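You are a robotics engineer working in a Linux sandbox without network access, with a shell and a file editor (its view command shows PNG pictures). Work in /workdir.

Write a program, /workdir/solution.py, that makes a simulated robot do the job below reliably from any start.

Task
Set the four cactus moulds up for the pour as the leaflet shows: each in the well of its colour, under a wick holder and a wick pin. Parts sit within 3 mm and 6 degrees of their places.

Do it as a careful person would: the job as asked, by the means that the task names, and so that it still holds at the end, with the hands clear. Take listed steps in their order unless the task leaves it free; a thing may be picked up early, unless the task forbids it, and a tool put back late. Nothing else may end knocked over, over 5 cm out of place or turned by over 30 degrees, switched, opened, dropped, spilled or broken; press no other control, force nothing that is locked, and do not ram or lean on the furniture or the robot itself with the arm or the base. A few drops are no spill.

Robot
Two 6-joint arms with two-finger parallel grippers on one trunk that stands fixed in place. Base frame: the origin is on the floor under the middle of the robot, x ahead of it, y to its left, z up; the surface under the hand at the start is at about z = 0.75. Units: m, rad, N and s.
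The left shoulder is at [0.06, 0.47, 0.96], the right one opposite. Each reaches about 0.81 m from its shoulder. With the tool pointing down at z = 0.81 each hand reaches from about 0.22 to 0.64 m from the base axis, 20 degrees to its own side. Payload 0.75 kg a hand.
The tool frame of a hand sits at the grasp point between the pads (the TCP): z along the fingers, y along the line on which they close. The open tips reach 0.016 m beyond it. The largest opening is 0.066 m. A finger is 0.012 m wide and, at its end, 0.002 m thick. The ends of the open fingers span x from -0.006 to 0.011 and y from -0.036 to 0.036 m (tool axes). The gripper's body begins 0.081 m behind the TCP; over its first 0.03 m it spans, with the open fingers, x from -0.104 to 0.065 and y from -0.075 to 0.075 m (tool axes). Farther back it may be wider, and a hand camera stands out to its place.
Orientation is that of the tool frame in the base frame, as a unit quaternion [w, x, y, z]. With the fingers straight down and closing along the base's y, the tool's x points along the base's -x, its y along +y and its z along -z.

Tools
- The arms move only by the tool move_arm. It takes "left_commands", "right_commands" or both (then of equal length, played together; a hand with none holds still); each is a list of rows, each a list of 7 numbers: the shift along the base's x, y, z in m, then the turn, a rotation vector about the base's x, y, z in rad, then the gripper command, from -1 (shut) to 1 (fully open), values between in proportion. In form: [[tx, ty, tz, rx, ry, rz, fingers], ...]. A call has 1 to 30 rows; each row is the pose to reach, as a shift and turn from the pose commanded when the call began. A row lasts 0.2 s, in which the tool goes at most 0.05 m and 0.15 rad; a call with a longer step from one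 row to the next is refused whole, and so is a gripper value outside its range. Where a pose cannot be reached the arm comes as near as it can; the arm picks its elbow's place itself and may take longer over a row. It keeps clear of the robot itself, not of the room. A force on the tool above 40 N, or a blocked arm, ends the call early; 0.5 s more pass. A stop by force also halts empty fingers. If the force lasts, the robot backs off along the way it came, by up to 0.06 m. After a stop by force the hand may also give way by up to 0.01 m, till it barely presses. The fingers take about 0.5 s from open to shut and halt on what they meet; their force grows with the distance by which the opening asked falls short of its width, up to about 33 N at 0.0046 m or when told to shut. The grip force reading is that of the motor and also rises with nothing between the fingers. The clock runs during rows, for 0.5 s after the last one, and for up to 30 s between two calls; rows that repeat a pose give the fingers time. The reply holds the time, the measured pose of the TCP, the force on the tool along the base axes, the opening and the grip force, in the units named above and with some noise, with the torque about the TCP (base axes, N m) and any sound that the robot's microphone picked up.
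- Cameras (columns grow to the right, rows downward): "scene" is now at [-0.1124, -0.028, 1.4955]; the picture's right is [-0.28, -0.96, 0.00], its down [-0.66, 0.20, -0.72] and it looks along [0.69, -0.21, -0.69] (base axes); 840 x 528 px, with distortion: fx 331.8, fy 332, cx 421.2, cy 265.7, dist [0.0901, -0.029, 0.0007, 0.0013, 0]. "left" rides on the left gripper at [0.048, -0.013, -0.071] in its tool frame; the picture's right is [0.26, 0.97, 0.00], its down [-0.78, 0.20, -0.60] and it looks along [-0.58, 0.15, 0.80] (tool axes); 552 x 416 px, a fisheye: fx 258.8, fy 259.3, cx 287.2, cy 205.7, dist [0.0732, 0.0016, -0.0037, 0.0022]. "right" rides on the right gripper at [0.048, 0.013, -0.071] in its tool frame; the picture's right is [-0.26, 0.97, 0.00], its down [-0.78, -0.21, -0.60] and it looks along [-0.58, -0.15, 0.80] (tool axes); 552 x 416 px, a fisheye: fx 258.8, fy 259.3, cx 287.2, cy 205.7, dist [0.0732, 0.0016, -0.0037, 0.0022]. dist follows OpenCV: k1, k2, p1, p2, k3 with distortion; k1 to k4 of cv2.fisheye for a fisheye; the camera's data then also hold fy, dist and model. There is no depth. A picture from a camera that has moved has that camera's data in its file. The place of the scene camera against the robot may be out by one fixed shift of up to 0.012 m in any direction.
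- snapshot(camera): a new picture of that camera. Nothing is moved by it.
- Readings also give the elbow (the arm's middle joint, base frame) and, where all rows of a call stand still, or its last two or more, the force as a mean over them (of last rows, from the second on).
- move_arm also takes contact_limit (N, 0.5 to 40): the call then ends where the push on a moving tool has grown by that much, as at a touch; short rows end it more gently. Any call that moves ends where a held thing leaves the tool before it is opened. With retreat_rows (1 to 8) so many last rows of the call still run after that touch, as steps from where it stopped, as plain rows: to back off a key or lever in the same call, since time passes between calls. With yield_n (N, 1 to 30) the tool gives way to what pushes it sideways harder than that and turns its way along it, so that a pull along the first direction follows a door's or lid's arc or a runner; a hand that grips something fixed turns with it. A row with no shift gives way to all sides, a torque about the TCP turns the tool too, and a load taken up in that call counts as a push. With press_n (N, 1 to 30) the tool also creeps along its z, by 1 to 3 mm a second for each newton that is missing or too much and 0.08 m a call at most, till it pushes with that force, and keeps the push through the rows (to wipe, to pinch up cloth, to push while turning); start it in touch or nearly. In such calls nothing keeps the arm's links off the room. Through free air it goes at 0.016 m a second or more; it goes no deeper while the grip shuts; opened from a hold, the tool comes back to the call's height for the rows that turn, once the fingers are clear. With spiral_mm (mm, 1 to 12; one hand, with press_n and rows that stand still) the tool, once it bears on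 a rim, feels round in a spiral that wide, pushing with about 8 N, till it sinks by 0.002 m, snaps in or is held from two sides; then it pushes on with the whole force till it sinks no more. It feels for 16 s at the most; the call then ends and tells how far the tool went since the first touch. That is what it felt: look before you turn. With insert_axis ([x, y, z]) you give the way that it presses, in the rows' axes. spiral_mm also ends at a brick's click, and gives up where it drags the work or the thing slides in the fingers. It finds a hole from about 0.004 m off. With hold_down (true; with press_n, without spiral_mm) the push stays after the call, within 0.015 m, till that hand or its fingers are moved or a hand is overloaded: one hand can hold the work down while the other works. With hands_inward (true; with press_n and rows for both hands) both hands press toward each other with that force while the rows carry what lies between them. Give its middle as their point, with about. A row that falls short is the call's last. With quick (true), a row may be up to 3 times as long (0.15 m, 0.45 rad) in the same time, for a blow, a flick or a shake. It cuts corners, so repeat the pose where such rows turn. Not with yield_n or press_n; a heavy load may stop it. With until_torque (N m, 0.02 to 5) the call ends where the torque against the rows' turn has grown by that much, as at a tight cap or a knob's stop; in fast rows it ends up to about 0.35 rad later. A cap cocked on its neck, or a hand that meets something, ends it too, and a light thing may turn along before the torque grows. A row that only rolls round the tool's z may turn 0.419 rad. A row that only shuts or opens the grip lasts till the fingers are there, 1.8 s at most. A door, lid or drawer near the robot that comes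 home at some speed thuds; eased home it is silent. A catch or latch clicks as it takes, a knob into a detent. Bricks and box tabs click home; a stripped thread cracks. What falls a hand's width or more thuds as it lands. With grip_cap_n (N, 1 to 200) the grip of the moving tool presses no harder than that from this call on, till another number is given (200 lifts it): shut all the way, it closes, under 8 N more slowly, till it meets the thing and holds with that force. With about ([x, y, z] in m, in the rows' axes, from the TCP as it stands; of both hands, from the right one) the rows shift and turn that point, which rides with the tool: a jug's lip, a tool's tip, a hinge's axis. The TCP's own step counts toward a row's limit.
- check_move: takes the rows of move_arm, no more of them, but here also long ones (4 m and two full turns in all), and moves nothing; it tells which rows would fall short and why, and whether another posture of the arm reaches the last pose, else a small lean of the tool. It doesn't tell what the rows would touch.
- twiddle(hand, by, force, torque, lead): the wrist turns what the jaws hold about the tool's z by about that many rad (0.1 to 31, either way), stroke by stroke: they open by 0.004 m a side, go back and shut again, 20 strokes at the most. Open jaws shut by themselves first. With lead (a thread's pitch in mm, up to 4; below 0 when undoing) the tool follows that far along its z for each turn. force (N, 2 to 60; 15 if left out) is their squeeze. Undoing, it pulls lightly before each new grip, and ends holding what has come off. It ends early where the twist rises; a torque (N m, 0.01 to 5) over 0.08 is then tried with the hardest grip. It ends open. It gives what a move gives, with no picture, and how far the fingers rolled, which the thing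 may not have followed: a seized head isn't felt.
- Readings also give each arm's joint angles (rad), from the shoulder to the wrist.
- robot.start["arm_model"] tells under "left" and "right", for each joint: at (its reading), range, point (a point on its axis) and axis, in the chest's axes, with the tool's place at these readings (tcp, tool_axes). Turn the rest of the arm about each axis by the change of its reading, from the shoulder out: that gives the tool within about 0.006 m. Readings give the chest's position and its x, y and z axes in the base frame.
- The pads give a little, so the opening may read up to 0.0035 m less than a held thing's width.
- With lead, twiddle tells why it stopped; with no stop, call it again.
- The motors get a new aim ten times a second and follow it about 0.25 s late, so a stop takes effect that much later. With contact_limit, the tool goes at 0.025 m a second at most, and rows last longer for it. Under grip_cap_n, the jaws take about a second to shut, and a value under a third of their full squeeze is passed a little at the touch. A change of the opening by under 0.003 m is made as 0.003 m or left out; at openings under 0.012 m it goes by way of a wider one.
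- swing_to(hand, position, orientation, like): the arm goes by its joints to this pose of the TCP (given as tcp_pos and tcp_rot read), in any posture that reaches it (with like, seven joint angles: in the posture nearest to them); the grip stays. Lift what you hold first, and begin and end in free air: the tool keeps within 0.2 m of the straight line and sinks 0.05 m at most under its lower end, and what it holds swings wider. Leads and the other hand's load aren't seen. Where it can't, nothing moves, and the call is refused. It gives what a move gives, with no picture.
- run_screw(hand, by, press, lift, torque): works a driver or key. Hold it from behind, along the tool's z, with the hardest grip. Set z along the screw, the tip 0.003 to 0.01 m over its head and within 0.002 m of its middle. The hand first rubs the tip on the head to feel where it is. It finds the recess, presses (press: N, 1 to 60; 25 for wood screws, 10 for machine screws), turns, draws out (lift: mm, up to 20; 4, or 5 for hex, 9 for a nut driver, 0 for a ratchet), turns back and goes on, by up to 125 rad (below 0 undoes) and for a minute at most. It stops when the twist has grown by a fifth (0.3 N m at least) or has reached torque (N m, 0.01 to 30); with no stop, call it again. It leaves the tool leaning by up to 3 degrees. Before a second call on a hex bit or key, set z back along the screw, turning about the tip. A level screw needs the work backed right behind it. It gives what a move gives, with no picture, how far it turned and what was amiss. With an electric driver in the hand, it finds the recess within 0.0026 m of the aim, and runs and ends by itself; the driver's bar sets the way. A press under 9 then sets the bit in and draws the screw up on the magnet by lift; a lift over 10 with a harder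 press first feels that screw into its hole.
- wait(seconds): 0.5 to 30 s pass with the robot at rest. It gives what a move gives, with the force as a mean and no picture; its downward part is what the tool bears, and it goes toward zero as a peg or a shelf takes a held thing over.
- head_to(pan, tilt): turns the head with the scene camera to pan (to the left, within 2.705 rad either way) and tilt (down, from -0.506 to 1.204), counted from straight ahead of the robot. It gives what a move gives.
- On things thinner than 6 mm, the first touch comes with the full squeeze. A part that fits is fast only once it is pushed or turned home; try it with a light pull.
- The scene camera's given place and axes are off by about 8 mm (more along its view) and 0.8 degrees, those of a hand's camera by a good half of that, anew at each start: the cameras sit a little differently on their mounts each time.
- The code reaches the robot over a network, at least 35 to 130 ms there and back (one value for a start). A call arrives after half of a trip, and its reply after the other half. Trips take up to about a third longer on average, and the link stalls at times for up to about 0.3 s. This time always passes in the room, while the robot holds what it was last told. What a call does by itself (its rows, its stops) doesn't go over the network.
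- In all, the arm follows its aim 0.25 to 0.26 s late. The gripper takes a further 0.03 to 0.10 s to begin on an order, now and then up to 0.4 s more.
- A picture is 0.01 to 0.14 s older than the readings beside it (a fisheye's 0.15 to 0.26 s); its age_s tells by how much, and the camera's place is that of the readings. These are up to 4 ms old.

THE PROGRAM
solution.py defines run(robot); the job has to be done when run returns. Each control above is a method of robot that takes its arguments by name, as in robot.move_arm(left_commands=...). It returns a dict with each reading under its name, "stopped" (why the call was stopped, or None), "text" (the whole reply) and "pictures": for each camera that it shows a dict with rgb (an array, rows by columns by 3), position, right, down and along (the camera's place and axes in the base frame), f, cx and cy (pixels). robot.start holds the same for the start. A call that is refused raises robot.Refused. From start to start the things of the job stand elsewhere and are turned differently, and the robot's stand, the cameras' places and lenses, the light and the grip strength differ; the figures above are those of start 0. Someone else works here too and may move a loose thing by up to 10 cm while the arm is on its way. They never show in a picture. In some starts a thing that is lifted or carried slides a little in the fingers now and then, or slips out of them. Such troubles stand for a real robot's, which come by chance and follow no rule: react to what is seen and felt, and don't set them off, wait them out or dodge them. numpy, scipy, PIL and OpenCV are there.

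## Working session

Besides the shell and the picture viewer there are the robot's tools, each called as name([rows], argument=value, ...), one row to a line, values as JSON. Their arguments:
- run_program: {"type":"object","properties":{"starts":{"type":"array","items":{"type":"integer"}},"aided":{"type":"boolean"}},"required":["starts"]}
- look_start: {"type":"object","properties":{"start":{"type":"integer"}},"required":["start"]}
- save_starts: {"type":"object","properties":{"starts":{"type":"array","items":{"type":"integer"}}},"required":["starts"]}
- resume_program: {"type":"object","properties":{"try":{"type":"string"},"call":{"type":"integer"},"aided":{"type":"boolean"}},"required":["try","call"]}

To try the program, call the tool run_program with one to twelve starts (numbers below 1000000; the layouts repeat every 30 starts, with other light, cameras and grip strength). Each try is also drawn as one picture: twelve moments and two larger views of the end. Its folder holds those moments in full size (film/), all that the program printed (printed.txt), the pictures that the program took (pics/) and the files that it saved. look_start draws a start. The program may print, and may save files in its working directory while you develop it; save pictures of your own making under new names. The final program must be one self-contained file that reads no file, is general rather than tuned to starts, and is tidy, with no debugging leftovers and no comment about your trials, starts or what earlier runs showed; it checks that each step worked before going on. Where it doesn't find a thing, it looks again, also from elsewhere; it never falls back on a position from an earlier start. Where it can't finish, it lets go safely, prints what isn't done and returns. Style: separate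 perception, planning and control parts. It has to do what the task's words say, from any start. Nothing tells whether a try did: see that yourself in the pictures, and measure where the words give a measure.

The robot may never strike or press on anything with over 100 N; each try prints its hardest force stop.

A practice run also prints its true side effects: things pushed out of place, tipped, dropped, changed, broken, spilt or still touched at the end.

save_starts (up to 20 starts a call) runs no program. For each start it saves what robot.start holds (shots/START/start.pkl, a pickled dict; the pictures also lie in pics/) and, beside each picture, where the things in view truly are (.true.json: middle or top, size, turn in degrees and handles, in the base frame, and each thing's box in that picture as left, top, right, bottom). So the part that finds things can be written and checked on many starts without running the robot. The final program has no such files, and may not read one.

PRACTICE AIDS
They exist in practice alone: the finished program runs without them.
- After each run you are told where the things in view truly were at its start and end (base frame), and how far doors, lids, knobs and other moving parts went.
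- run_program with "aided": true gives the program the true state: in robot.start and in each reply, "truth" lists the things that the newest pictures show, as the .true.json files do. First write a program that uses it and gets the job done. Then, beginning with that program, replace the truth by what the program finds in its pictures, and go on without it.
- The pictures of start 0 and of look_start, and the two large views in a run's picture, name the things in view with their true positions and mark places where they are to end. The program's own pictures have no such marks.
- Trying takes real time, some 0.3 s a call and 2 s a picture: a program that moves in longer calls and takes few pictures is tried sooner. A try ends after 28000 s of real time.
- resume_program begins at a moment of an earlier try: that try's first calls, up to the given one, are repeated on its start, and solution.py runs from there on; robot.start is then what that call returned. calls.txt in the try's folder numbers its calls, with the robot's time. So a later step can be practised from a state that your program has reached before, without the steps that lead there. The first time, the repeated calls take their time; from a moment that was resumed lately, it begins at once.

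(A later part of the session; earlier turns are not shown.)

```bash
cd /workdir && cat src/60_job.py; sed -n 255,315p src/10_shapes.py; cat dev/hook.py dev/an.py dev/build.sh
```

```text
# ============================================================================= the job

class Job:
    HEAD_POSES = ((-0.15, 0.95), (0.3, 0.85), (-0.6, 0.85))     # pan and tilt
    LEGS_PER_SEAT, INSPECTIONS, APPROACHES = 9, 5, 7

    def __init__(self, robot):
        self.robot, self.scene = robot, Scene()
        self.eyes = Eyes(robot, self.scene)
        self.arms = [Arm(robot, side) for side in ("left", "right")]
        self.busy = None            # the arm that is out over the board
        self.last = None            # the part that was handled last

    @property
    def load(self):
        return next((arm.load for arm in self.arms if arm.load), None)

    # ---- getting about

    def park_pose(self, arm):
        return pose(DOWN, [0.3, np.copysign(0.52, arm.kinematics.shoulder[1]), 1.03])

    def use(self, arm):
        """Makes room for this arm."""
        if self.busy is not arm:
            self.park()
        self.busy = arm

    def park(self):
        if self.busy:
            self.travel(self.busy, self.park_pose(self.busy))
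            self.busy.swing(self.park_pose(self.busy))
            self.busy = None

    def travel(self, arm, goal):
        for run in plan_route(self.scene, arm, goal):
            if len(run) > 1 or np.linalg.norm((run[0] - arm.tool)[:3, 3]) > 4 * MM:
                arm.follow(run)

    def go_to_see(self, point, distance):
        """Brings the hand that suits best to where it sees this point; gives its arm, or None if neither can."""
        views = [(*plan_view(self.scene, arm, point, distance), arm) for arm in self.arms]
        tool, cost, arm = min(views, key=lambda view: view[1] - (view[2] is self.busy))
        if not np.isfinite(cost):
            return None
        self.use(arm)
        self.travel(arm, tool)
        return arm

    # ---- looking

    def look(self, arm, expected=None):
        """A look with a hand's camera, which has to show the kit, and the expected part, where they are believed to be."""
        sight = self.eyes.look(arm) or self.eyes.look(arm)
        if sight is None or self.scene.stand in sight.absent:
            raise Mishap(f"the {arm.side} camera doesn't show the kit where it should be")
        missed = [body for body in self.scene.parts if body in sight.absent or body is expected and sight.shares.get(body, 0) < 0.5]
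        for part in missed:
            self.scene.refuted.append(transform(part.at, part.shape.middle))
            self.scene.lose(part)
        if missed:
            raise Mishap("a part isn't where it was")
        return sight

    def search(self):
        """Looks for the lost parts with the hands' cameras, from all over the board and round it."""
        last = next((part.at for part in self.scene.lost if part.at is not None), self.scene.board.at)
        points = flat_grid(self.scene.board.at, (0.07, 0.4), 0.133)
        for point in sorted(points, key=lambda point: np.linalg.norm(point - last[:3, 3])):
            arm = self.scene.lost and self.go_to_see(point, 0.22)
            sight = arm and self.eyes.look(arm)
            if sight:
                self.eyes.search(sight)

    def inspect(self):
        """Looks at every well from close by, with empty hands; a part that isn't seated after all is a mishap."""
        for colour in COLOURS:
            arm = self.go_to_see(transform(self.scene.seat_pose(Seat(Holder, colour)), Z * 10 * MM), 0.15)
            if arm is not None:
                arm.open(Fingers.WIDEST)
                shares = self.look(arm).shares
                for seat, part in list(self.scene.seated.items()):
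                    if seat.colour == colour and shares.get(part, 1) < 0.35:
                        self.scene.lose(part)
                        raise Mishap(f"the {colour} well isn't as it was left")

    # ---- getting ready

    def prepare(self):
        for arm in self.arms:
            arm.swing(self.park_pose(arm))
        for pan, tilt in self.HEAD_POSES:
            self.robot.head_to(pan=pan, tilt=tilt)
            if self.eyes.survey():
                break
        else:
            raise Mishap("the stand isn't to be seen")
        for arm in self.arms[::-1]:
            self.calibrate(arm)
        if self.scene.lost:
            self.search()

    def calibrate(self, arm):
        self.use(arm)
        side, mount = np.sign(arm.kinematics.shoulder[1]), arm.calibration.mount
        for x, y in ((-0.06, 0.16), (-0.1, 0.1), (-0.03, 0.22), (-0.12, 0.2), (-0.04, 0.06)):
            tool, cost = plan_view(self.scene, arm, transform(self.scene.stand.at, [x, side * y, 0.02]), 0.22)
            if np.isfinite(cost):
                self.travel(arm, tool)
                view = self.eyes.picture(arm.side)
                sight = self.eyes.find_mount(arm, view) and self.eyes.look(arm, view)
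                if sight and sight.shares.get(self.scene.stand, 0) > 0.6:
                    return
                arm.calibration = Calibration(arm.kinematics, mount)
        raise Mishap(f"the {arm.side} camera can't be matched to the kit")

    # ---- picking up

    def pick(self, arm, part, grasp):
        shape, handling = part.shape, HANDLING[type(part.shape)]
        self.travel(arm, shifted(part.at @ grasp, Z * 45 * MM))
        arm.open(shape.WIDTH + APPROACH_ROOM)
        self.look(arm, part)
        if self.scene.accept(part):
            return
        arm.move(shifted(part.at @ grasp, Z * 17 * MM))
        self.look(arm, part)
        for attempt in range(4):
            arm.move(part.at @ grasp, gently=True)
            self.look(arm)
            error = (arm.tool - part.at @ grasp)[:3, 3] / (1 + 0.25 * attempt)
            if np.linalg.norm(error[:2]) < 2 * MM and abs(error[2]) < 1.4 * MM:
                break
            arm.move(shifted(part.at @ grasp, Z * 8 * MM))
        else:
            raise Mishap("the hand doesn't come to the part")
        arm.shut(handling.grip)
        if not -7 * MM < arm.width - shape.WIDTH < 3 * MM:
            arm.open(shape.WIDTH + APPROACH_ROOM)
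            self.scene.lose(part)
            raise Mishap("the grasp missed")
        at = inverse(arm.tool) @ part.at
        at[1, 3] -= transform(at, Z * handling.pinch)[1]
        arm.load, part.at = Load(part, at, arm.width), None
        if not isinstance(shape, Pin) and self.look(arm).shares[arm.load] > 0.55:
            self.eyes.gauge_load(arm, arm.load.origin)
        arm.move(within_reach(arm, shifted(arm.tool, Z * (handling.entry + 12 * MM))), gently=True, free=False)
        self.look(arm)

    def fetch(self, seat):
        """Picks up a part for this seat; gives the pose at which to put it down for another grasp, if it needs one."""
        scene, goal = self.scene, self.scene.seat_pose(seat)
        if any(part in scene.lost for part in scene.suited(seat)):
            self.search()
        parts = [part for part in scene.suited(seat) if part not in scene.lost]
        for part in sorted(parts, key=lambda part: (part is not self.last, np.linalg.norm((part.at - goal)[:3, 3]))):
            leg = plan_leg(scene, self.arms, part, goal)
            if leg is not None:
                self.last = part
                self.use(leg.arm)
                self.pick(leg.arm, part, leg.grasp)
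                return leg.stop
        raise Mishap("no part for it can be found and grasped")

    # ---- putting down

    def place(self, arm, where, entry):
        """Lowers the held part to the pose where(), which it enters at that height, and lets it go."""
        load, shape, play = arm.load, arm.load.shape, HANDLING[type(arm.load.shape)].play

        def lower(height, **how):
            arm.move(shifted(where() @ option, Z * height) @ inverse(load.at), gently=True, **how)
            if not how.get("free", True):
                self.scene.jostle()
            if self.look(arm).shares[load] < 0.3:
                raise Mishap("the held part doesn't show where it should")
            return misfit(shape, arm.tool @ load.at, where())

        for attempt in range(self.APPROACHES):
            plan = plan_placing(self.scene, arm, [where()], entry)
            if plan is None:
                raise Mishap("the part has come to sit too badly in the fingers")
            _, option, gap = plan
            if attempt == 0:
                self.travel(arm, shifted(where() @ option, Z * (entry + 22 * MM)) @ inverse(load.at))
            self.look(arm)
            lower(entry + 9 * MM)
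            if not entry:
                break
            sideways, upward, tilt = lower(entry + 3 * MM)
            if sideways < play * (1 + 0.12 * attempt) and tilt < 2.5 * DEG:
                sideways, upward, tilt = lower(entry - 6 * MM, free=False)
                if upward < entry - 3.3 * MM and tilt < 3 * DEG:
                    break
            arm.move(shifted(arm.tool, Z * (entry + 16 * MM - upward)), gently=True, free=False)
        else:
            raise Mishap("the part doesn't go in")
        for _ in range(2):
            plan = plan_placing(self.scene, arm, [where()], entry)
            gap = gap if plan is None else plan[2]
            if lower(gap, free=False)[1] < gap + 1.5 * MM:
                break
        self.release(arm, where() @ option)

    def release(self, arm, goal):
        """Lets the held part go over the goal pose, draws back and sees where it has come to rest."""
        part, arm.load = arm.load.part, None
        part.at, part.doubt = goal, level_doubt(goal, [1.5, 1.5, 3], [1.5, 1.5, 1.5])
        arm.open(part.shape.WIDTH + RELEASE_ROOM)
        arm.move(within_reach(arm, shifted(arm.tool, Z * 30 * MM)), gently=True)
        sight = self.look(arm, part)
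        if not self.scene.accept(part):
            self.scene.settle(part, sight.view, sight.camera, sight.riders)

    def set_down(self, arm, stop=None):
        """Puts the held part down: at the stop, or else back where it was, or else on any free place."""
        load, scene = arm.load, self.scene
        free = free_places(scene, load.shape, room(scene), rests(load.shape)[isinstance(load.shape, Pin):2])
        free = sorted(free, key=lambda at: np.linalg.norm((at - arm.tool)[:2, 3]))
        for places in ([] if stop is None else [stop], [load.origin] * (load.tries < 3), free[:len(free) // 4], free):
            sunk = len(places) == 1 and room(scene).depth(places[0][None], np.vstack(load.shape.pieces), 0)[0] > 5 * MM
            entry = HANDLING[type(load.shape)].entry * sunk
            plan = plan_placing(scene, arm, places, entry)
            if plan is not None:
                return self.place(arm, lambda: plan[0], entry)
        raise Mishap("there is nowhere to put the part down")

    # ---- the whole of it

    def advance(self, seat):
        """Brings a part one leg nearer to this seat."""
        stop = None if self.load else self.fetch(seat)
        if self.load:
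            arm = next(arm for arm in self.arms if arm.load)
            self.use(arm)
            arm.load.tries += 1
            entry = HANDLING[seat.kind].entry
            if (stop is None and arm.load.tries < 3 and arm.load.part in self.scene.suited(seat)
                    and plan_placing(self.scene, arm, [self.scene.seat_pose(seat)], entry)):
                self.place(arm, lambda: self.scene.seat_pose(seat), entry)
            else:
                self.set_down(arm, stop)

    def recover(self):
        """After a mishap: draws the hand up and finds out how things stand."""
        scene, arm, sight = self.scene, self.busy, None
        scene.jostle()
        for other in self.arms:
            if other.dropped:
                other.load.part.at = other.load.origin
                scene.lose(other.load.part)
                other.load = None
        if arm:
            arm.move(plan_rise(scene, arm, 0 if arm.load else 30 * MM), gently=True, free=False)
            arm.swing(arm.aim)
            if not arm.load:
                arm.open(Fingers.WIDEST)
            sight = self.eyes.look(arm)
            if sight:
                self.eyes.search(sight)
        if sight is None or scene.stand in sight.absent or scene.lost and not self.load:
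            self.park()
            self.eyes.survey()

    def work(self):
        """Fills the seats in their order, as far as it can, and inspects them."""
        legs, upset = Counter(), False
        while legs[None] < self.INSPECTIONS:
            seat = next((seat for seat in SEATS if seat not in self.scene.seated and legs[seat] < self.LEGS_PER_SEAT
                         and all(other in self.scene.seated for other in below(seat))), None)
            legs[seat] += 1
            try:
                if upset:
                    self.recover()
                    upset = False
                if seat is not None:
                    self.advance(seat)
                elif self.load:
                    self.advance(SEATS[0])
                else:
                    return self.inspect()
            except (Mishap, self.robot.Refused) as mishap:
                print(f"{mishap}; looking again")
                upset = True

    def finish(self):
        """Leaves the hands empty and clear, and tells what isn't done."""
        for seat in SEATS:
            if seat not in self.scene.seated:
                print(f"not done: the {seat.kind.__name__.lower()} at the {seat.colour} well")
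        self.park()


def run(robot):
    job = Job(robot)
    job.prepare()
    job.work()
    job.finish()
        self.holes = join([circle((x, 0, top), radius, 16, colour_step("hole", "holder"), 1.3) for x, radius in self.HOLES])

    def edges(self, eye):
        """The rim is the outline, except where a side shows: there it lies somewhere on the way down to that darker side."""
        rim, chamfer = self.rim, self.CHAMFER
        facing = np.sum(unit(eye - rim.point) * rim.outward, 1)[:, None]
        cases = [facing > 0.25, facing > 0, facing > -0.7]
        inward = np.select(cases, [chamfer / 2, chamfer / 4, 0], chamfer)
        down = np.select(cases, [chamfer / 2, self.HEIGHT / 2, chamfer], 0)
        rim = rim._replace(point=rim.point - inward * rim.outward - down * Z, weight=rim.weight * (1 - 0.4 * cases[1][:, 0]),
                           step=cases[0] * np.array([-0.5, -0.5, -0.4]))
        return join([rim, self.holes])


class Pin:
    """A pointed steel shaft under a black head.  Its origin is the tip."""
    WIDTH, HEIGHT, SHAFT, SYMMETRY = 14 * MM, 60 * MM, 44 * MM, 24
    HEAD = ((5 * MM, SHAFT), (7 * MM, 46 * MM), (7 * MM, 58 * MM), (5.05 * MM, HEIGHT))
    RADIUS, POINT = 1.25 * MM, 4 * MM
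    colour, probe, middle = "black", 4 * MM, Z * 52 * MM

    def __init__(self):
        self.points = lathe(self.HEAD, 24)
        self.solids = [solid(lathe(((6.4 * MM, 45.5 * MM), (6.4 * MM, 58.5 * MM)), 12))]
        self.pieces = [self.points, lathe([(self.RADIUS, z) for z in np.linspace(0, self.SHAFT, 8)], 4)]
        self.cone = lathe(((0.55 * MM, 0), (self.RADIUS, self.POINT), (self.RADIUS, 2 * self.POINT)), 12)

    def edges(self, eye):
        point, low, high = outline(self.cone, eye, 16, 0, 1.2), 1.2 * self.POINT, self.SHAFT - 8 * MM
        count = int(angle_between(eye - Z * low, eye - Z * high) / 0.008) + 2       # the longer it looks, the more it counts
        return join([outline(self.points, eye, 28, colour_step("black", "white side")),
                     rod_sides((0, 0), self.RADIUS, low, high, count, eye, 0, 0.7),
                     select(point, point.point[:, 2] < 0.9 * self.POINT)])


class Fingers:
    """The two fingers at some opening, in the tool frame."""
    TIP, TIP_HALF_WIDTH, WIDEST = np.array([2.5, 0, 16]) * MM, 5.5 * MM, 66 * MM
    WEDGE = np.array([[-1.2, 0, 16], [7, 0, 16], [-1.2, 2, 16], [8.4, 2, 16], [-29, 7.7, -60], [27, 8.2, -60],
                      [-25, 35, -60], [23.5, 35, -60]]) * MM
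    KNUCKLE = np.array([[x, y, z] for x, z in ((18, -27), (28, -38), (31, -50), (28, -65), (0, -65))
                        for y in (0.11 * (16 - z), 35)]) * MM

    def __init__(self, width):
        self.width = width
        self.solids = [solid(self.placed(part, side)) for side in (-1, 1) for part in (self.WEDGE, self.KNUCKLE)]

    def placed(self, points, side):
        return (points + Y * self.width / 2) * [1, side, 1]

    def edges(self, eye):
        lines = (((9.06, 3.42, 12.72), (14.09, 14.55, -12.7), 12, (1, 1, 0)),
                 ((4.6, 0, 16), (0.2, 0, 16.05), 5, (0, 0, 1)),
                 ((-2.7, 0.32, 12), (-20.8, 5.37, -37.3), 14, (-1, -1, 0)))
        return join([line(*self.placed(np.array([a, b]) * MM, side), count, np.array(outward) * [1, side, 1],
                          colour_step("black", "board")) for side in (-1, 1) for a, b, count, outward in lines])

    def skin(self):
        """Points all over both fingers."""
        points = np.vstack([filled(self.WEDGE, (12, 3, 4)), self.KNUCKLE])
        return np.vstack([self.placed(points, side) for side in (-1, 1)])


# ---- development hook
import pickle, time, traceback
_LOG = []
_run = run


class _Spy:
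    def __init__(self, robot):
        self._robot, self.start, self.Refused, self.n, self.truth = robot, robot.start, robot.Refused, 0, None

    def __getattr__(self, name):
        f = getattr(self._robot, name)

        def call(**kw):
            r = f(**kw)
            self.n += 1
            e = {k: v for k, v in r.items() if k not in ("pictures", "arm_model")}
            if name == "snapshot":
                e["pic"] = {k: v for k, v in r["pictures"][kw["camera"]].items() if k != "rgb"}
            _LOG.append(dict(ev="call", n=self.n, name=name, kw=kw, reply=e))
            return r
        return call


def _state(b):
    return None if b is None else (None if b.at is None else b.at.copy(), None if b.doubt is None else b.doubt.copy())


def _wrap(cls, name, before=None, after=None):
    f = getattr(cls, name)

    def g(self, *a, **k):
        e = dict(ev=name, n0=_SPY.n)
        if before:
            e.update(before(self, *a, **k))
        _LOG.append(e)
        t = time.process_time()
        try:
            r = f(self, *a, **k)
        except Exception as x:
            e["error"] = repr(x)
            raise
        finally:
            e["n"], e["cpu"] = _SPY.n, time.process_time() - t
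        if after:
            e.update(after(self, r, *a, **k))
        return r
    setattr(cls, name, g)


def _all(scene):
    return [scene.board, scene.stand] + scene.parts


def _pre_look(self, arm, *a, **k):
    c = arm.calibration
    return dict(side=arm.side, joints=arm.joints.copy(), width=arm.width, mount=c.mount.copy(), prior=c.camera(arm.joints), bodies0=[_state(b) for b in _all(self.scene)],
                lost=[_all(self.scene).index(b) for b in self.scene.lost], load0=_state(arm.load), squash=arm.load and getattr(arm.load.shape, 'points', None), held=_all(self.scene).index(arm.load.part) if arm.load else None)


def _post_look(self, r, arm, *a, **k):
    B = _all(self.scene)
    return dict(camera=r and r.camera, tool=arm.tool, bodies=[_state(b) for b in B], load=_state(arm.load), cal=arm.calibration.state.copy(), bias=arm.load and arm.load.bias,
                shares=r and {(B.index(b) if b in B else "load"): s for b, s in r.shares.items()})


_wrap(Eyes, "look", _pre_look, _post_look)
_wrap(Arm, "follow", lambda s, tools, gently=False, free=True: dict(side=s.side, start=s.tool, target=list(tools)[-1], gently=gently, free=free, q0=s.joints.copy()),
      lambda s, r, *a, **k: dict(tool=s.tool, aim=s.aim.copy(), corr=s.softness.correction.copy(), drag=s.softness.way.copy(), q=s.joints.copy()))
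_wrap(Job, "pick", lambda s, arm, part, grasp: dict(side=arm.side, part=_all(s.scene).index(part), at=part.at.copy(), grasp=grasp))
_wrap(Job, "place", lambda s, arm, where, *a, **k: dict(side=arm.side, goal=where()))
_wrap(Job, "advance", lambda s, seat: dict(seat=(seat.kind.__name__, seat.colour)))
_wrap(Scene, "find", lambda s, part, *a, **k: dict(part=_all(s).index(part)), lambda s, r, part, *a, **k: dict(found=part not in s.lost, at=_state(part)))
_wrap(Scene, "accept", lambda s, part: dict(part=_all(s).index(part), at=inverse(s.stand.at) @ part.at), lambda s, r, part: dict(ok=r))
_wrap(Job, "recover")
_wrap(Job, "inspect")
_wrap(Job, "search")
_wrap(Eyes, "survey", None, lambda s, r: dict(ok=r, head=s.head, bodies=[_state(b) for b in _all(s.scene)]))
_wrap(Eyes, "find_mount", None, lambda s, r, arm, view: dict(ok=r, mount=arm.calibration.mount))
_mishap_init = Mishap.__init__


def _noted(self, *a):
    _LOG.append(dict(ev="mishap", n=_SPY.n, text=a[0]))
    _mishap_init(self, *a)


Mishap.__init__ = _noted


def run(robot):
    global _SPY
    _SPY = _Spy(robot)
    _LOG.append(dict(ev="start", truth=robot.start.get("truth"), model=robot.start["arm_model"]))
    t = time.process_time()
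    try:
        _run(_SPY)
    except Exception:
        print(traceback.format_exc()[-600:])
    print("calls", _SPY.n, "cpu %.0f" % (time.process_time() - t), "mishaps", [e["n"] for e in _LOG if e["ev"] == "mishap"])
    pickle.dump(_LOG, open("log.pkl", "wb"))
import os
exec(open('/workdir/dev/lib.py').read())
NAMES=['board','stand','Mpu','Mye','Mbl','Mpi','H0','H1','H2','H3','P0','P1','P2','P3']
def rundir(a): return sorted(glob.glob(f'/workdir/runs/{a}*'))[0]
def load(a):
    d=rundir(a); L=pickle.load(open(d+'/log.pkl','rb')); return d,L
def shapes():
    s=Scene(); return [b.shape for b in [s.board,s.stand]+s.parts]
SH=shapes()
def calls(L): return {e['n']:e for e in L if e['ev']=='call'}
def viewof(d,C,n):
    while C[n]['name']!='snapshot': n-=1
    c=C[n]; F=sorted((f for f in glob.glob(d+'/pics/*.png') if '/000_' not in f),key=lambda f:int(f.split('/')[-1].split('_')[0])); ns=[k for k in sorted(C) if C[k]['name']=='snapshot']; f=F[ns.index(n)-len(ns)]
    return View(dict(c['reply']['pic'],rgb=cv2.imread(f)[...,::-1]))
def heldshape(e):
    s=SH[e['held']]
    return s.squeezed(e['load0'][0][1,:3],e['width']+.001) if isinstance(s,Mould) else s
def drawlook(d,C,e,scale=1.5):
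    v=viewof(d,C,e['n']); cam=e['camera'] if e.get('camera') is not None else e['prior'][0]
    B=[Body(s,b[0]) for k,(s,b) in enumerate(zip(SH,e['bodies'])) if b[0] is not None and k not in e.get('lost',())]; tool=cam@inverse(e['mount'])
    if e['load']: B.append(Body(heldshape(e),tool@(e['bias'] if e.get('bias') is not None else np.eye(4))@e['load'][0]))
    return overlay(v,cam,B,[Body(Fingers(e['width']),tool)],scale)
def f1(v): return '['+' '.join('%.1f'%x for x in np.ravel(v))+']'
def truthof(C,e,T):
    tr=C[e['n']]['reply'].get('truth')
    if not tr: return None
    S=[t for t in tr if t['name']=='mould stand'] or [t for c in C.values() for t in c['reply'].get('truth',[]) if t['name']=='mould stand']; S=np.array([*S[0]['centre'][:2],.759])
    sh=SH[e['held']]; m=transform(inverse(e['bodies'][1][0])@T,[0,0,sh.HEIGHT/2]); key={Mould:'cactus mould',Holder:'holder',Pin:'pin'}[type(sh)]
    c=[(np.linalg.norm(np.array(t['centre'])-S-m),k) for k,t in enumerate(tr) if t['name'].endswith(key)]
    if not c: return None
    t=tr[min(c)[1]]; return (m-(np.array(t['centre'])-S))*1e3,t['tilt']
def show(a,n0=0,n1=1e9):
    d,L=load(a); C=calls(L); goal=None
    for e in L:
        n=e.get('n0',e.get('n',0))
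        if e['ev']=='look' and e.get('bodies'): ST=e['bodies'][1][0]
        if e['ev']=='place': goal=inverse(ST)@e['goal']
        if not n0<=n<=n1: continue
        ev=e['ev']
        if ev=='follow':
            if 'tool' not in e: print(n,'follow',e.get('error')); continue
            r=C[e['n']]['reply']; h=e['side']
            print(e['n'],' mv',h[0],'g' if e['gently'] else ' ','F' if e['free'] else ' ',f1((e['target']-e['start'])[:3,3]*1e3),'err',f1((e['tool']-e['target'])[:3,3]*1e3),'%.1f°'%(np.linalg.norm(change_between(e['tool'],e['target'])[:3])/DEG),'w %.1f'%(r[h+'_gripper_width']*1e3),'F',f1(r[h+'_force']))
        elif ev=='look':
            if e.get('camera') is None: print(e['n'],'LOOK FAILED'); continue
            t0=e['prior'][0]@inverse(e['mount']); s=' '.join('%s:%d'%(k if k=='load' else NAMES[k],100*v) for k,v in e['shares'].items() if k in(0,1,'load') or v<0.6)
            x=''
            if e['load']:
                T=e['tool']@e['load'][0]; x='dload '+f1(change_between(e['load0'][0],e['load'][0])*SC)
                st=e['bodies'][1][0]; Tl=inverse(st)@T; x='dload '+f1(change_between(inverse(e['load0'][0]),inverse(e['load'][0]))*SC)
                if goal is not None: x+=' togoal '+f1((Tl-goal)[:3,3]*1e3)+' tilt %.1f'%(angle_between(T[:3,2],Z)/DEG)
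                tr=truthof(C,e,T)
                if tr: x+=' E'+f1(tr[0])+' t%d'%tr[1]
            print(e['n'],'look',f1((e['tool']-t0)[:3,3]*1e3),'%.1f°'%(np.linalg.norm(change_between(e['tool'],t0)[:3])/DEG),s,x)
        elif ev=='call':
            if e['name'] not in('move_arm','snapshot') or e['reply'].get('stopped'): print(n,e['name'],e['reply'].get('stopped'))
            elif 'grip_cap_n' in e['kw']: h='left' if 'left_commands' in e['kw'] else 'right'; print(n,'shut w %.1f f %.1f'%(e['reply'][h+'_gripper_width']*1e3,e['reply'][h+'_gripper_force']))
        elif ev=='mishap': print(n,'MISHAP',e['text'])
        elif ev=='advance': print('=====',e['seat']); goal=None
        elif ev=='pick': print('--- pick',NAMES[e['part']],e['side'],f1(e['at'][:3,3]*1e3),'lean %d'%(np.arccos(-(e['at']@e['grasp'])[2,2])/DEG))
        elif ev=='place': print('--- place',f1(goal[:3,3]*1e3))
        elif ev=='find' and n>6: print(n,'find',NAMES[e['part']],e.get('found'),e.get('found') and f1(e['at'][0][:3,3]*1e3)+f1(e['at'][0][:3,2]*10))
        elif ev=='accept':
            if abs(e['at'][0,3])<.02 and abs(e['at'][1,3])<.14: print(n,'accept',NAMES[e['part']],e['ok'],f1(e['at'][:3,3]*1e3),'tilt %.1f'%(angle_between(e['at'][:3,2],Z)/DEG))
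        elif ev in('recover','inspect','search','survey'): print(n,'#',ev,e.get('ok',''))
        elif ev=='find_mount': print(n,'mount',e['ok'],f1(e['mount'][:3,3]*1e3))
def pics(a,ns,cols=2,scale=1.5,out='v/a.png',raw=False):
    d,L=load(a); C=calls(L); ims=[]
    for n in ns:
        e=[e for e in L if e['ev']=='look' and e['n']==n]
        ims.append(drawlook(d,C,e[0],scale) if e and not raw else dots(viewof(d,C,n),[],scale))
    mont(ims,'/workdir/'+out,cols,1,ns)
if __name__=='__main__':
    a=sys.argv
    if a[1]=='show': show(a[2],*map(int,a[3:]))
    if a[1] in('pics','raw'): pics(a[2],list(map(int,a[5:])),int(a[3]),float(a[4]),raw=a[1]=='raw')
#!/bin/bash
cd /workdir; cat src/*.py "$@" > solution.py; python3 -c "import ast;ast.parse(open('solution.py').read())"; wc -l solution.py
```

```bash
cd /workdir && ls runs | tail -5; python3 dev/an.py show 016_start27 0 175 | cut -c1-190
```

```text
014_start17
014_start27
015_start28
016_start27
016_start28
1 swing_to None
2 swing_to None
3 head_to None
3 # survey True
5  mv r   F [62.0 151.4 -108.0] err [-1.5 0.5 -1.9] 0.3° w 66.0 F [-1.8 -0.6 -0.2]
6 mount True [37.9 10.1 -64.2]
6 look [-21.2 -15.7 0.7] 3.4° board:100 stand:84 
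7  mv r   F [-39.8 -136.5 111.7] err [0.1 -0.6 -0.2] 0.4° w 66.0 F [0.0 0.7 -1.7]
8 swing_to None
9  mv l   F [80.2 -504.1 -112.7] err [-1.2 0.6 1.6] 0.1° w 66.0 F [-2.5 4.4 -1.1]
10 mount True [49.1 -12.2 -72.2]
10 look [-10.1 -13.3 -1.4] 1.9° board:67 stand:59 H0:39 H1:28 H2:36 H3:38 
11  mv l   F [-39.8 -59.5 -1.6] err [0.1 0.7 -0.1] 0.2° w 66.0 F [-2.7 4.3 -0.9]
12 mount True [49.1 -12.2 -72.3]
12 look [-10.5 -12.4 -1.2] 2.0° board:53 stand:61 H0:38 H1:28 H2:36 H3:35 
===== ('Mould', 'purple')
14  mv l   F [-29.3 574.8 117.0] err [0.5 1.6 -1.1] 0.1° w 66.0 F [-2.5 -0.5 -0.8]
15 swing_to None
--- pick Mpu right [354.0 29.6 759.0] lean 15
17  mv r   F [71.4 562.8 -182.0] err [0.9 -0.1 4.4] 0.6° w 66.0 F [-3.1 -4.8 0.6]
18  mv r   F [-0.9 0.1 -7.2] err [0.7 2.3 2.0] 0.7° w 66.0 F [0.2 0.8 1.1]
20 look [10.6 -2.2 -5.4] 0.3° board:83 stand:91 
21  mv r   F [-11.4 -0.2 -24.1] err [-2.6 -2.1 -3.5] 0.6° w 66.0 F [0.8 0.8 0.8]
22 look [0.5 -0.2 -1.0] 0.1° board:66 stand:70 
23  mv r g F [2.0 2.2 -12.5] err [0.5 1.2 2.0] 0.4° w 66.0 F [-0.7 -0.3 1.6]
24 look [0.1 0.1 0.0] 0.1° board:68 stand:65 
25  mv r   F [-0.7 -1.3 6.0] err [-0.7 1.4 1.4] 0.5° w 66.0 F [2.5 2.9 -2.3]
26  mv r g F [0.7 -1.4 -9.4] err [0.2 2.5 2.1] 0.7° w 66.0 F [1.5 0.3 1.0]
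27 look [0.1 -0.1 -0.0] 0.0° board:72 stand:65 
28  mv r   F [-0.3 -2.4 5.9] err [-1.0 -0.7 -1.3] 0.4° w 66.0 F [-0.3 2.0 -2.0]
29  mv r g F [1.0 0.7 -6.7] err [0.8 -1.0 -0.9] 0.3° w 66.0 F [-1.5 -2.4 1.3]
30 look [0.0 0.1 0.0] 0.1° board:71 stand:60 
31 shut w 46.3 f 9.4
32 look [-0.1 0.1 -0.2] 0.1° board:76 stand:50 load:80 dload [0.1 -0.4 -0.7 0.6 -0.5 1.0] E[-1.2 -1.0 1.1] t0
33  mv r g   [0.0 0.0 26.4] err [0.4 -0.1 -0.3] 0.2° w 46.2 F [0.6 -0.6 -2.7]
34 look [-0.1 -0.1 0.7] 0.1° board:76 stand:87 load:80 dload [-0.0 0.0 -0.0 0.0 0.0 -0.0] E[-0.8 -1.0 -0.1] t0
--- place [0.0 -120.0 8.0]
35  mv r   F [0.0 0.0 51.8] err [0.5 -0.1 0.0] 0.2° w 46.2 F [0.6 -0.4 -2.4]
36  mv r   F [90.4 -339.4 -0.0] err [1.4 -0.6 0.7] 0.3° w 46.2 F [3.1 2.1 -0.6]
37  mv r   F [-1.4 0.6 -35.0] err [-0.5 -1.3 -0.4] 0.2° w 46.2 F [0.3 -0.3 0.0]
38 look [-1.4 -0.4 1.7] 0.4° board:96 stand:79 load:79 dload [-0.0 -0.0 0.0 -0.0 0.0 -0.0] togoal [-2.7 -1.5 37.6] tilt 0.3 E[-0.8 -0.6 -0.4] t1
39  mv r g F [2.9 1.6 -14.2] err [-0.2 0.2 -1.7] 0.4° w 46.2 F [-2.7 -0.8 0.0]
40 look [-0.3 -0.4 -0.0] 0.1° board:95 stand:78 load:78 dload [-0.0 0.0 -0.0 0.0 -0.0 -0.0] togoal [-0.9 -0.3 21.7] tilt 0.5 E[-0.7 -1.3 -0.4] t1
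41  mv r g F [0.6 0.3 -4.2] err [1.4 0.4 0.7] 0.4° w 46.2 F [0.5 -0.5 0.9]
42 look [0.3 0.6 -0.2] 0.1° board:100 stand:81 load:79 dload [-0.0 -0.0 -0.0 -0.0 0.0 -0.0] togoal [2.0 1.3 17.8] tilt 0.4 E[-0.1 0.2 -0.2] t1
43  mv r g   [0.0 0.0 12.6] err [-0.2 0.3 -0.7] 0.2° w 46.2 F [0.0 0.2 -3.1]
44 look [-0.2 -0.1 0.3] 0.0° board:100 stand:82 load:78 dload [0.0 -0.0 0.0 -0.0 0.0 0.0] togoal [1.4 1.5 30.0] tilt 0.4 E[-0.7 -0.6 0.0] t1
45  mv r g F [-1.3 -1.3 -6.6] err [1.5 1.3 0.8] 0.4° w 46.2 F [0.9 0.3 0.3]
46 look [0.1 0.1 -0.0] 0.1° board:95 stand:85 load:78 dload [0.0 0.0 0.0 -0.0 0.0 0.0] togoal [2.0 1.4 24.1] tilt 0.4 E[-0.1 -0.6 0.1] t1
47  mv r g F [-1.8 -1.4 -6.7] err [-0.2 1.5 -0.6] 0.4° w 46.2 F [-0.2 0.3 0.2]
48 look [-0.1 0.1 0.1] 0.1° board:100 stand:83 load:81 dload [-0.0 -0.0 -0.0 0.0 -0.0 -0.0] togoal [-0.4 1.8 16.9] tilt 0.2 E[-0.4 -0.2 -0.1] t1
49  mv r g   [0.0 0.0 13.5] err [-0.6 -0.1 -0.9] 0.4° w 46.2 F [-0.5 -0.3 -2.3]
50 look [-0.1 -0.2 0.1] 0.1° board:96 stand:83 load:79 dload [-0.0 0.0 0.0 0.0 0.0 -0.0] togoal [-1.2 1.3 29.5] tilt 0.2 E[-0.1 0.4 -0.5] t1
51  mv r g F [1.0 -1.4 -6.1] err [0.3 0.3 -0.4] 0.3° w 46.2 F [0.4 0.4 0.7]
52 look [0.3 0.3 0.0] 0.0° board:95 stand:82 load:79 dload [-0.0 0.0 0.0 0.0 0.0 -0.0] togoal [0.8 0.8 23.1] tilt 0.3 E[-0.3 -0.3 0.1] t1
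53  mv r g F [-0.6 -0.7 -5.7] err [0.2 0.4 0.2] 0.3° w 46.2 F [0.4 0.4 0.6]
54 look [-0.2 -0.2 0.0] 0.1° board:90 stand:85 load:83 dload [-0.0 -0.0 -0.0 0.0 -0.0 -0.0] togoal [-0.1 0.2 17.6] tilt 0.2 E[-0.1 0.2 -0.4] t1
55  mv r g   [0.2 -0.2 -9.2] err [-0.3 -0.1 -0.3] 0.2° w 46.2 F [-0.2 0.8 1.2]
56 look [0.0 -0.0 -0.0] 0.0° board:100 stand:80 load:83 dload [0.0 -0.0 -0.0 -0.0 -0.0 0.0] togoal [-0.2 -0.3 8.1] tilt 0.1 E[-0.2 -0.3 0.1] t1
57  mv r g   [0.2 0.2 -7.4] err [-0.1 -0.7 0.2] 0.4° w 46.2 F [0.6 0.3 1.4]
58 look [0.0 0.2 0.1] 0.1° board:88 stand:81 load:85 dload [-0.0 -0.0 -0.0 -0.0 -0.0 0.0] togoal [0.2 -0.6 1.0] tilt 0.3 E[0.1 -0.6 -0.0] t1
60  mv r g F [0.0 0.0 30.0] err [0.5 0.1 0.6] 0.3° w 58.2 F [0.1 -0.5 -2.8]
61 look [-0.2 -0.0 0.1] 0.1° board:100 stand:87 
61 accept Mpu True [0.2 -120.3 8.4] tilt 0.3
===== ('Mould', 'yellow')
--- pick Mye right [454.0 27.4 759.0] lean 26
62  mv r   F [0.0 0.0 19.6] err [-0.3 0.0 -0.7] 0.3° w 58.2 F [-0.4 -0.4 -2.9]
63  mv r   F [7.5 336.0 0.7] err [-0.2 -0.1 0.5] 0.2° w 58.2 F [-3.3 -4.5 0.2]
64  mv r   F [0.2 0.1 -13.0] err [-0.7 -0.1 1.2] 0.2° w 58.2 F [1.1 1.1 1.0]
66 look [1.0 -0.4 -0.5] 0.1° board:100 stand:88 
67  mv r   F [-0.8 0.8 -27.0] err [-0.0 -1.0 0.4] 0.1° w 66.0 F [-0.3 0.6 0.3]
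68 look [0.1 0.1 -0.7] 0.2° board:100 stand:86 
69  mv r g F [-0.1 0.9 -16.7] err [-1.0 0.1 -0.6] 0.1° w 66.0 F [0.3 -0.1 0.4]
70 look [0.2 -0.1 -0.1] 0.0° stand:63 
71 shut w 46.3 f 9.8
72 look [-0.3 0.4 0.7] 0.4° board:58 stand:83 load:82 dload [-0.0 -0.4 -0.5 0.0 -0.6 1.0] E[-1.6 0.1 1.8] t0
73  mv r g   [0.0 0.0 26.4] err [0.3 0.1 -1.2] 0.2° w 46.2 F [1.5 0.2 -3.6]
74 look [0.0 0.0 0.4] 0.1° stand:95 load:81 dload [-0.0 -0.0 -0.0 0.0 0.0 -0.0] E[0.1 0.2 -0.3] t0
--- place [0.0 -40.0 8.0]
75  mv r   F [0.0 0.0 50.3] err [-0.2 0.0 -2.2] 0.4° w 46.2 F [-0.1 0.2 -2.5]
76  mv r   F [-6.2 -255.9 2.2] err [-0.8 1.9 0.8] 0.3° w 46.2 F [3.0 3.6 -1.5]
77  mv r   F [0.8 -1.9 -32.4] err [-1.2 0.5 0.1] 0.3° w 46.2 F [0.2 0.0 1.5]
78 look [0.0 -0.0 0.6] 0.5° board:73 stand:85 load:79 dload [-0.0 -0.1 -0.0 -0.1 -0.0 0.0] togoal [-1.3 0.3 37.1] tilt 0.4 E[0.6 -0.6 -0.9] t1
79  mv r g F [1.4 -0.6 -13.7] err [-0.4 -0.8 -1.5] 0.5° w 46.2 F [0.2 0.6 0.1]
80 look [-0.0 0.1 0.1] 0.1° stand:75 load:79 dload [-0.0 0.0 -0.0 -0.0 0.0 0.0] togoal [-0.5 -1.0 22.0] tilt 0.4 E[0.5 0.1 -1.0] t0
81  mv r g F [0.5 0.7 -4.6] err [0.0 0.2 -0.4] 0.2° w 46.2 F [0.3 -0.3 0.2]
82 look [-0.1 -0.2 -0.1] 0.1° stand:76 load:80 dload [-0.0 -0.0 -0.0 -0.0 -0.0 0.0] togoal [-0.1 -0.2 16.9] tilt 0.3 E[-0.1 -0.2 -1.1] t1
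83  mv r g   [0.2 0.1 -8.5] err [-0.3 0.3 -0.6] 0.2° w 46.2 F [-0.3 -0.2 1.2]
84 look [0.1 0.0 0.2] 0.1° stand:77 H3:58 load:89 dload [-0.0 0.0 -0.0 -0.0 -0.0 0.0] togoal [-0.0 0.2 8.1] tilt 0.3 E[-0.1 0.2 -0.9] t1
85  mv r g   [0.2 -0.2 -7.3] err [0.2 -0.4 -0.4] 0.2° w 46.2 F [-0.6 -1.1 0.9]
86 look [-0.0 -0.0 0.0] 0.1° stand:76 Mpu:42 load:91 dload [-0.0 0.0 -0.0 -0.0 -0.0 0.0] togoal [0.2 -0.6 0.3] tilt 0.3 E[0.1 -0.5 -0.7] t0
88  mv r g F [0.0 0.0 30.0] err [1.4 1.0 0.8] 0.3° w 58.2 F [0.2 0.1 -1.8]
89 look [-0.4 0.1 0.1] 0.1° board:87 stand:89 
89 accept Mye True [-0.1 -40.0 8.2] tilt 0.1
===== ('Mould', 'blue')
--- pick Mbl right [355.5 117.7 759.0] lean 30
90  mv r   F [0.0 0.0 18.7] err [0.2 0.3 -0.2] 0.1° w 58.2 F [-0.2 -0.3 -1.8]
92  mv r   F [-93.4 343.9 0.2] err [0.1 0.9 -2.0] 0.5° w 58.2 F [-3.3 -6.8 0.5]
93  mv r   F [-0.1 -0.9 -10.6] err [0.3 1.2 1.8] 0.4° w 58.2 F [0.2 1.0 1.6]
95 look [0.6 0.2 -1.9] 0.2° board:83 
96  mv r   F [-0.9 -1.2 -26.0] err [0.6 0.4 -0.4] 0.2° w 66.0 F [-0.7 1.4 0.7]
97 look [0.2 0.0 -0.1] 0.0° board:79 Mpi:53 
98  mv r g F [-1.0 -0.5 -16.4] err [0.5 -1.1 0.4] 0.2° w 66.0 F [-0.6 -0.6 1.2]
99 look [-0.0 0.0 -0.2] 0.0° board:79 
100 shut w 47.5 f 9.6
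101 look [-0.1 -0.1 -0.2] 0.0° load:82 dload [-0.1 0.2 -0.3 0.6 -0.4 -0.1] E[-1.3 0.7 0.1] t0
102  mv r g   [0.0 0.0 26.4] err [0.6 -1.0 -0.9] 0.5° w 47.5 F [1.1 0.4 -2.2]
103 look [5.4 1.2 -1.6] 0.4° board:75 load:83 dload [-0.0 0.4 -0.1 -0.1 -0.0 0.0] E[4.8 2.1 -1.9] t0
--- place [-0.0 40.0 8.0]
104  mv r   F [0.0 0.0 53.2] err [-0.4 -1.0 -1.2] 0.3° w 47.4 F [-0.4 0.8 -2.4]
105  mv r   F [87.3 -264.0 1.2] err [-1.7 4.1 2.7] 0.2° w 47.4 F [3.6 3.4 -1.6]
106  mv r   F [1.7 -4.1 -35.5] err [-1.3 -0.7 0.4] 0.4° w 47.4 F [0.6 -0.2 0.4]
107 look [0.3 -0.6 0.0] 0.2° stand:96 load:85 dload [0.0 0.1 -0.1 -0.0 -0.0 -0.0] togoal [-0.9 -1.5 36.8] tilt 0.4 E[-0.0 -0.4 -0.2] t1
108  mv r g F [1.0 1.2 -13.4] err [-1.4 -1.8 -1.5] 0.5° w 47.4 F [-0.9 -0.3 1.0]
109 look [0.0 0.0 -0.2] 0.1° stand:89 load:84 dload [0.0 0.0 -0.0 0.0 -0.0 -0.0] togoal [-1.6 -1.9 21.7] tilt 0.4 E[0.6 0.1 -0.3] t0
110  mv r g F [1.4 1.8 -4.4] err [-0.4 0.6 -1.8] 0.3° w 47.4 F [-0.7 -0.4 -0.3]
111 look [0.1 -0.2 0.3] 0.0° stand:88 load:89 dload [0.0 0.0 -0.0 0.0 -0.0 -0.0] togoal [-0.3 0.3 15.9] tilt 0.2 E[0.8 0.3 -0.1] t0
112  mv r g   [0.2 -0.3 -7.6] err [1.2 1.1 1.8] 0.5° w 47.4 F [0.5 0.6 0.6]
113 look [-0.0 -0.0 -0.1] 0.1° stand:88 load:90 dload [0.0 -0.0 -0.0 -0.0 -0.0 0.0] togoal [1.1 1.3 10.1] tilt 0.5 E[0.0 0.2 0.1] t1
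114  mv r g   [-1.0 -1.1 -9.4] err [-2.0 2.5 2.3] 0.1° w 46.9 F [-3.9 -2.2 5.6]
115 look [-0.0 -0.0 -0.0] 0.0° stand:77 load:83 dload [-1.1 11.1 -2.8 -1.8 -0.1 1.3] togoal [2.2 2.4 4.1] tilt 11.1 E[0.3 0.3 -0.3] t11
116  mv r g   [4.2 -2.4 -2.5] err [-1.8 2.7 2.5] 0.2° w 46.6 F [-5.0 -3.2 4.2]
117 look [-0.0 -0.1 0.4] 0.1° stand:74 load:79 dload [-2.2 11.1 -2.1 -2.3 -0.2 1.2] togoal [1.7 2.1 4.4] tilt 11.0 E[-0.1 0.4 -0.0] t11
119  mv r g F [0.0 0.0 30.0] err [1.0 -0.4 1.3] 0.3° w 57.6 F [0.2 0.5 -2.2]
120 look [-0.2 0.1 -0.1] 0.2° stand:92 
120 accept Mbl True [0.3 40.9 8.2] tilt 0.4
===== ('Mould', 'pink')
121  mv r   F [0.0 0.0 6.8] err [-0.1 0.3 -0.2] 0.2° w 57.6 F [0.3 0.7 -2.5]
122  mv r   F [-148.1 -372.5 188.5] err [-1.1 1.4 -0.7] 0.5° w 57.6 F [0.9 0.3 -1.9]
123 swing_to None
--- pick Mpi left [455.8 115.8 759.0] lean 26
124  mv l   F [154.6 -388.6 -186.2] err [1.2 -0.3 0.8] 0.2° w 66.0 F [-1.8 2.0 0.2]
126 look [-0.7 -1.2 0.2] 0.3° board:100 
127  mv l   F [-0.9 1.4 -29.2] err [-0.8 -0.6 -0.4] 0.4° w 66.0 F [-0.4 0.2 1.2]
128 look [-0.0 -0.1 0.0] 0.0° board:97 
129  mv l g F [0.8 0.5 -16.7] err [-1.2 -0.2 -0.3] 0.3° w 66.0 F [-0.9 0.6 1.4]
130 look [0.0 -0.3 -0.1] 0.0° board:78 
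131 shut w 46.2 f 10.3
132 look [-0.0 0.0 -0.0] 0.0° board:79 load:79 dload [-0.0 -0.4 0.1 -0.7 0.1 1.2] E[-2.2 0.7 1.0] t0
133  mv l g   [0.0 0.0 26.4] err [1.2 0.2 0.6] 0.4° w 46.2 F [0.2 -0.6 -2.3]
134 look [0.0 0.1 -0.0] 0.0° board:95 load:80 dload [-0.0 -0.0 0.0 -0.0 0.0 0.0] E[-1.3 0.5 0.3] t0
--- place [-0.0 120.0 8.0]
135  mv l   F [0.0 0.0 50.0] err [-0.1 0.6 -1.0] 0.2° w 46.2 F [-0.3 0.3 -2.6]
136  mv l   F [-4.0 -186.0 1.0] err [0.3 0.3 0.7] 0.1° w 46.2 F [0.3 0.9 -0.4]
137  mv l   F [-0.3 -0.3 -33.4] err [0.1 0.7 0.8] 0.2° w 46.2 F [1.4 -0.7 0.5]
138 look [0.7 -0.0 -1.0] 0.3° board:100 stand:84 load:81 dload [0.0 0.0 -0.0 -0.1 0.0 0.0] togoal [0.7 0.9 36.1] tilt 0.4 E[-0.2 0.7 0.1] t0
139  mv l g F [-0.9 -0.7 -12.7] err [-0.2 0.4 -2.1] 0.4° w 46.2 F [-2.0 2.3 0.7]
140 look [-0.1 0.0 -0.4] 0.1° board:100 stand:76 load:80 dload [0.0 -0.0 -0.0 -0.0 0.0 0.0] togoal [-0.3 0.6 20.8] tilt 0.2 E[-0.3 0.6 -0.2] t0
141  mv l g F [0.2 -0.5 -3.4] err [-0.9 -1.1 1.0] 0.4° w 46.2 F [1.2 -1.2 0.7]
142 look [0.1 -0.0 0.1] 0.1° board:100 stand:75 load:81 dload [-0.0 -0.0 0.0 -0.0 0.0 0.0] togoal [-0.8 -1.3 18.5] tilt 0.4 E[-0.7 0.8 0.5] t1
143  mv l g   [0.0 0.0 11.9] err [-0.7 -1.7 3.5] 0.3° w 46.2 F [2.2 -3.5 -2.6]
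144 look [-0.3 -0.2 -0.2] 0.1° board:100 stand:83 load:77 dload [0.0 -0.0 0.0 -0.0 0.0 0.0] togoal [-1.9 -3.6 33.8] tilt 0.6 E[-0.9 0.6 -0.2] t1
145  mv l g F [1.9 3.1 -10.4] err [-0.3 -1.6 1.5] 0.5° w 46.2 F [0.3 -0.9 0.4]
146 look [0.2 0.1 0.2] 0.1° board:100 stand:80 load:83 dload [0.0 -0.0 0.0 -0.0 0.0 0.0] togoal [0.1 -1.7 25.1] tilt 0.4 E[-0.9 0.4 0.1] t1
147  mv l g F [-0.0 1.5 -7.7] err [-1.0 0.2 0.1] 0.4° w 46.2 F [0.2 -1.0 1.0]
148 look [0.1 -0.1 -0.1] 0.1° board:100 stand:77 load:80 dload [0.0 0.0 -0.0 -0.0 -0.0 -0.0] togoal [-0.8 -0.2 17.4] tilt 0.4 E[-0.8 -0.1 0.4] t1
149  mv l g   [0.8 -0.1 -9.0] err [1.6 -0.3 1.3] 0.5° w 46.3 F [-3.0 4.3 4.5]
150 look [-0.1 0.0 -0.2] 0.1° board:100 stand:68 load:88 dload [-0.0 0.0 -0.0 -0.0 -0.0 0.0] togoal [1.3 0.3 9.5] tilt 0.2 E[-0.8 1.3 -0.5] t0
151  mv l g   [-1.2 -0.3 -8.8] err [1.8 -1.3 8.8] 0.7° w 46.1 F [-4.1 6.1 8.8]
152 look [-0.1 -0.1 0.3] 0.1° board:100 stand:69 load:92 dload [0.9 -2.8 0.4 0.2 0.2 0.6] togoal [0.8 -0.5 10.5] tilt 2.1 E[-0.8 0.8 0.4] t2
153  mv l g   [-1.5 1.7 -9.7] err [0.9 -0.4 8.3] 0.2° w 46.1 F [0.4 -1.1 2.7]
154 look [-0.1 0.0 -0.4] 0.0° board:100 stand:63 load:90 dload [-0.0 0.8 -0.1 -0.2 -0.0 0.2] togoal [0.7 -0.3 8.7] tilt 0.9 E[-1.5 0.9 -0.3] t2
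156  mv l g F [0.0 0.0 30.0] err [0.4 -0.3 2.9] 0.2° w 58.1 F [1.1 -0.9 -2.7]
157 look [-0.1 -0.3 -0.0] 0.2° board:100 stand:82 
157 accept Mpi False [0.4 119.7 12.2] tilt 9.4
===== ('Mould', 'pink')
158  mv l   F [0.0 0.0 14.3] err [0.4 -0.6 2.0] 0.2° w 58.1 F [2.6 -3.1 -1.5]
160  mv l   F [-154.2 591.5 171.0] err [-0.0 -0.8 -1.3] 0.3° w 58.1 F [-0.5 -0.4 -2.9]
161 swing_to None
--- pick Mpi right [452.9 -70.4 771.1] lean 18
162  mv r   F [169.7 469.4 -173.8] err [0.6 -0.6 1.0] 0.4° w 57.6 F [-3.3 -4.6 -0.8]
164 look [0.1 0.0 0.2] 0.1° board:100 stand:88 
164 accept Mpi False [0.7 119.6 12.3] tilt 9.7
165  mv r   F [-0.7 0.1 -29.7] err [-0.4 -1.3 -0.3] 0.1° w 65.6 F [0.1 -0.3 1.3]
166 look [0.2 -0.1 0.5] 0.1° board:100 stand:83 
167  mv r g F [0.2 1.3 -17.1] err [0.2 0.9 -0.6] 0.4° w 65.6 F [-1.0 -1.8 0.4]
168 look [0.1 -0.3 -0.6] 0.1° board:100 stand:75 
169 shut w 46.2 f 9.8
170 look [-0.0 -0.1 0.3] 0.1° board:100 stand:76 load:85 dload [0.0 -1.3 -0.9 -0.7 -0.6 0.5] E[-2.2 -0.7 1.7] t10
171  mv r g   [0.0 0.0 26.4] err [-0.2 0.9 0.3] 0.2° w 46.2 F [0.2 1.4 -2.0]
172 look [-0.2 0.4 -0.1] 0.1° stand:86 load:75 dload [0.0 0.2 -0.0 -0.1 -0.0 0.0] E[-1.2 -0.1 0.8] t10
--- place [-0.0 120.0 8.0]
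173  mv r   F [0.0 0.0 38.6] err [-0.6 -0.0 -1.2] 0.3° w 46.2 F [1.0 -0.9 -2.8]
174  mv r   F [5.6 -4.8 1.2] err [1.8 -0.9 0.3] 0.1° w 46.2 F [4.3 4.2 -1.1]
175  mv r   F [-1.8 0.9 -33.3] err [1.5 -0.6 1.6] 0.3° w 46.2 F [0.9 0.3 0.4]
176 look [0.0 0.3 -0.0] 0.1° stand:82 load:76 dload [-0.0 0.0 -0.0 -0.0 0.0 0.0] togoal [1.6 -0.3 38.0] tilt 0.2 E[-1.5 -0.3 1.0] t0
```

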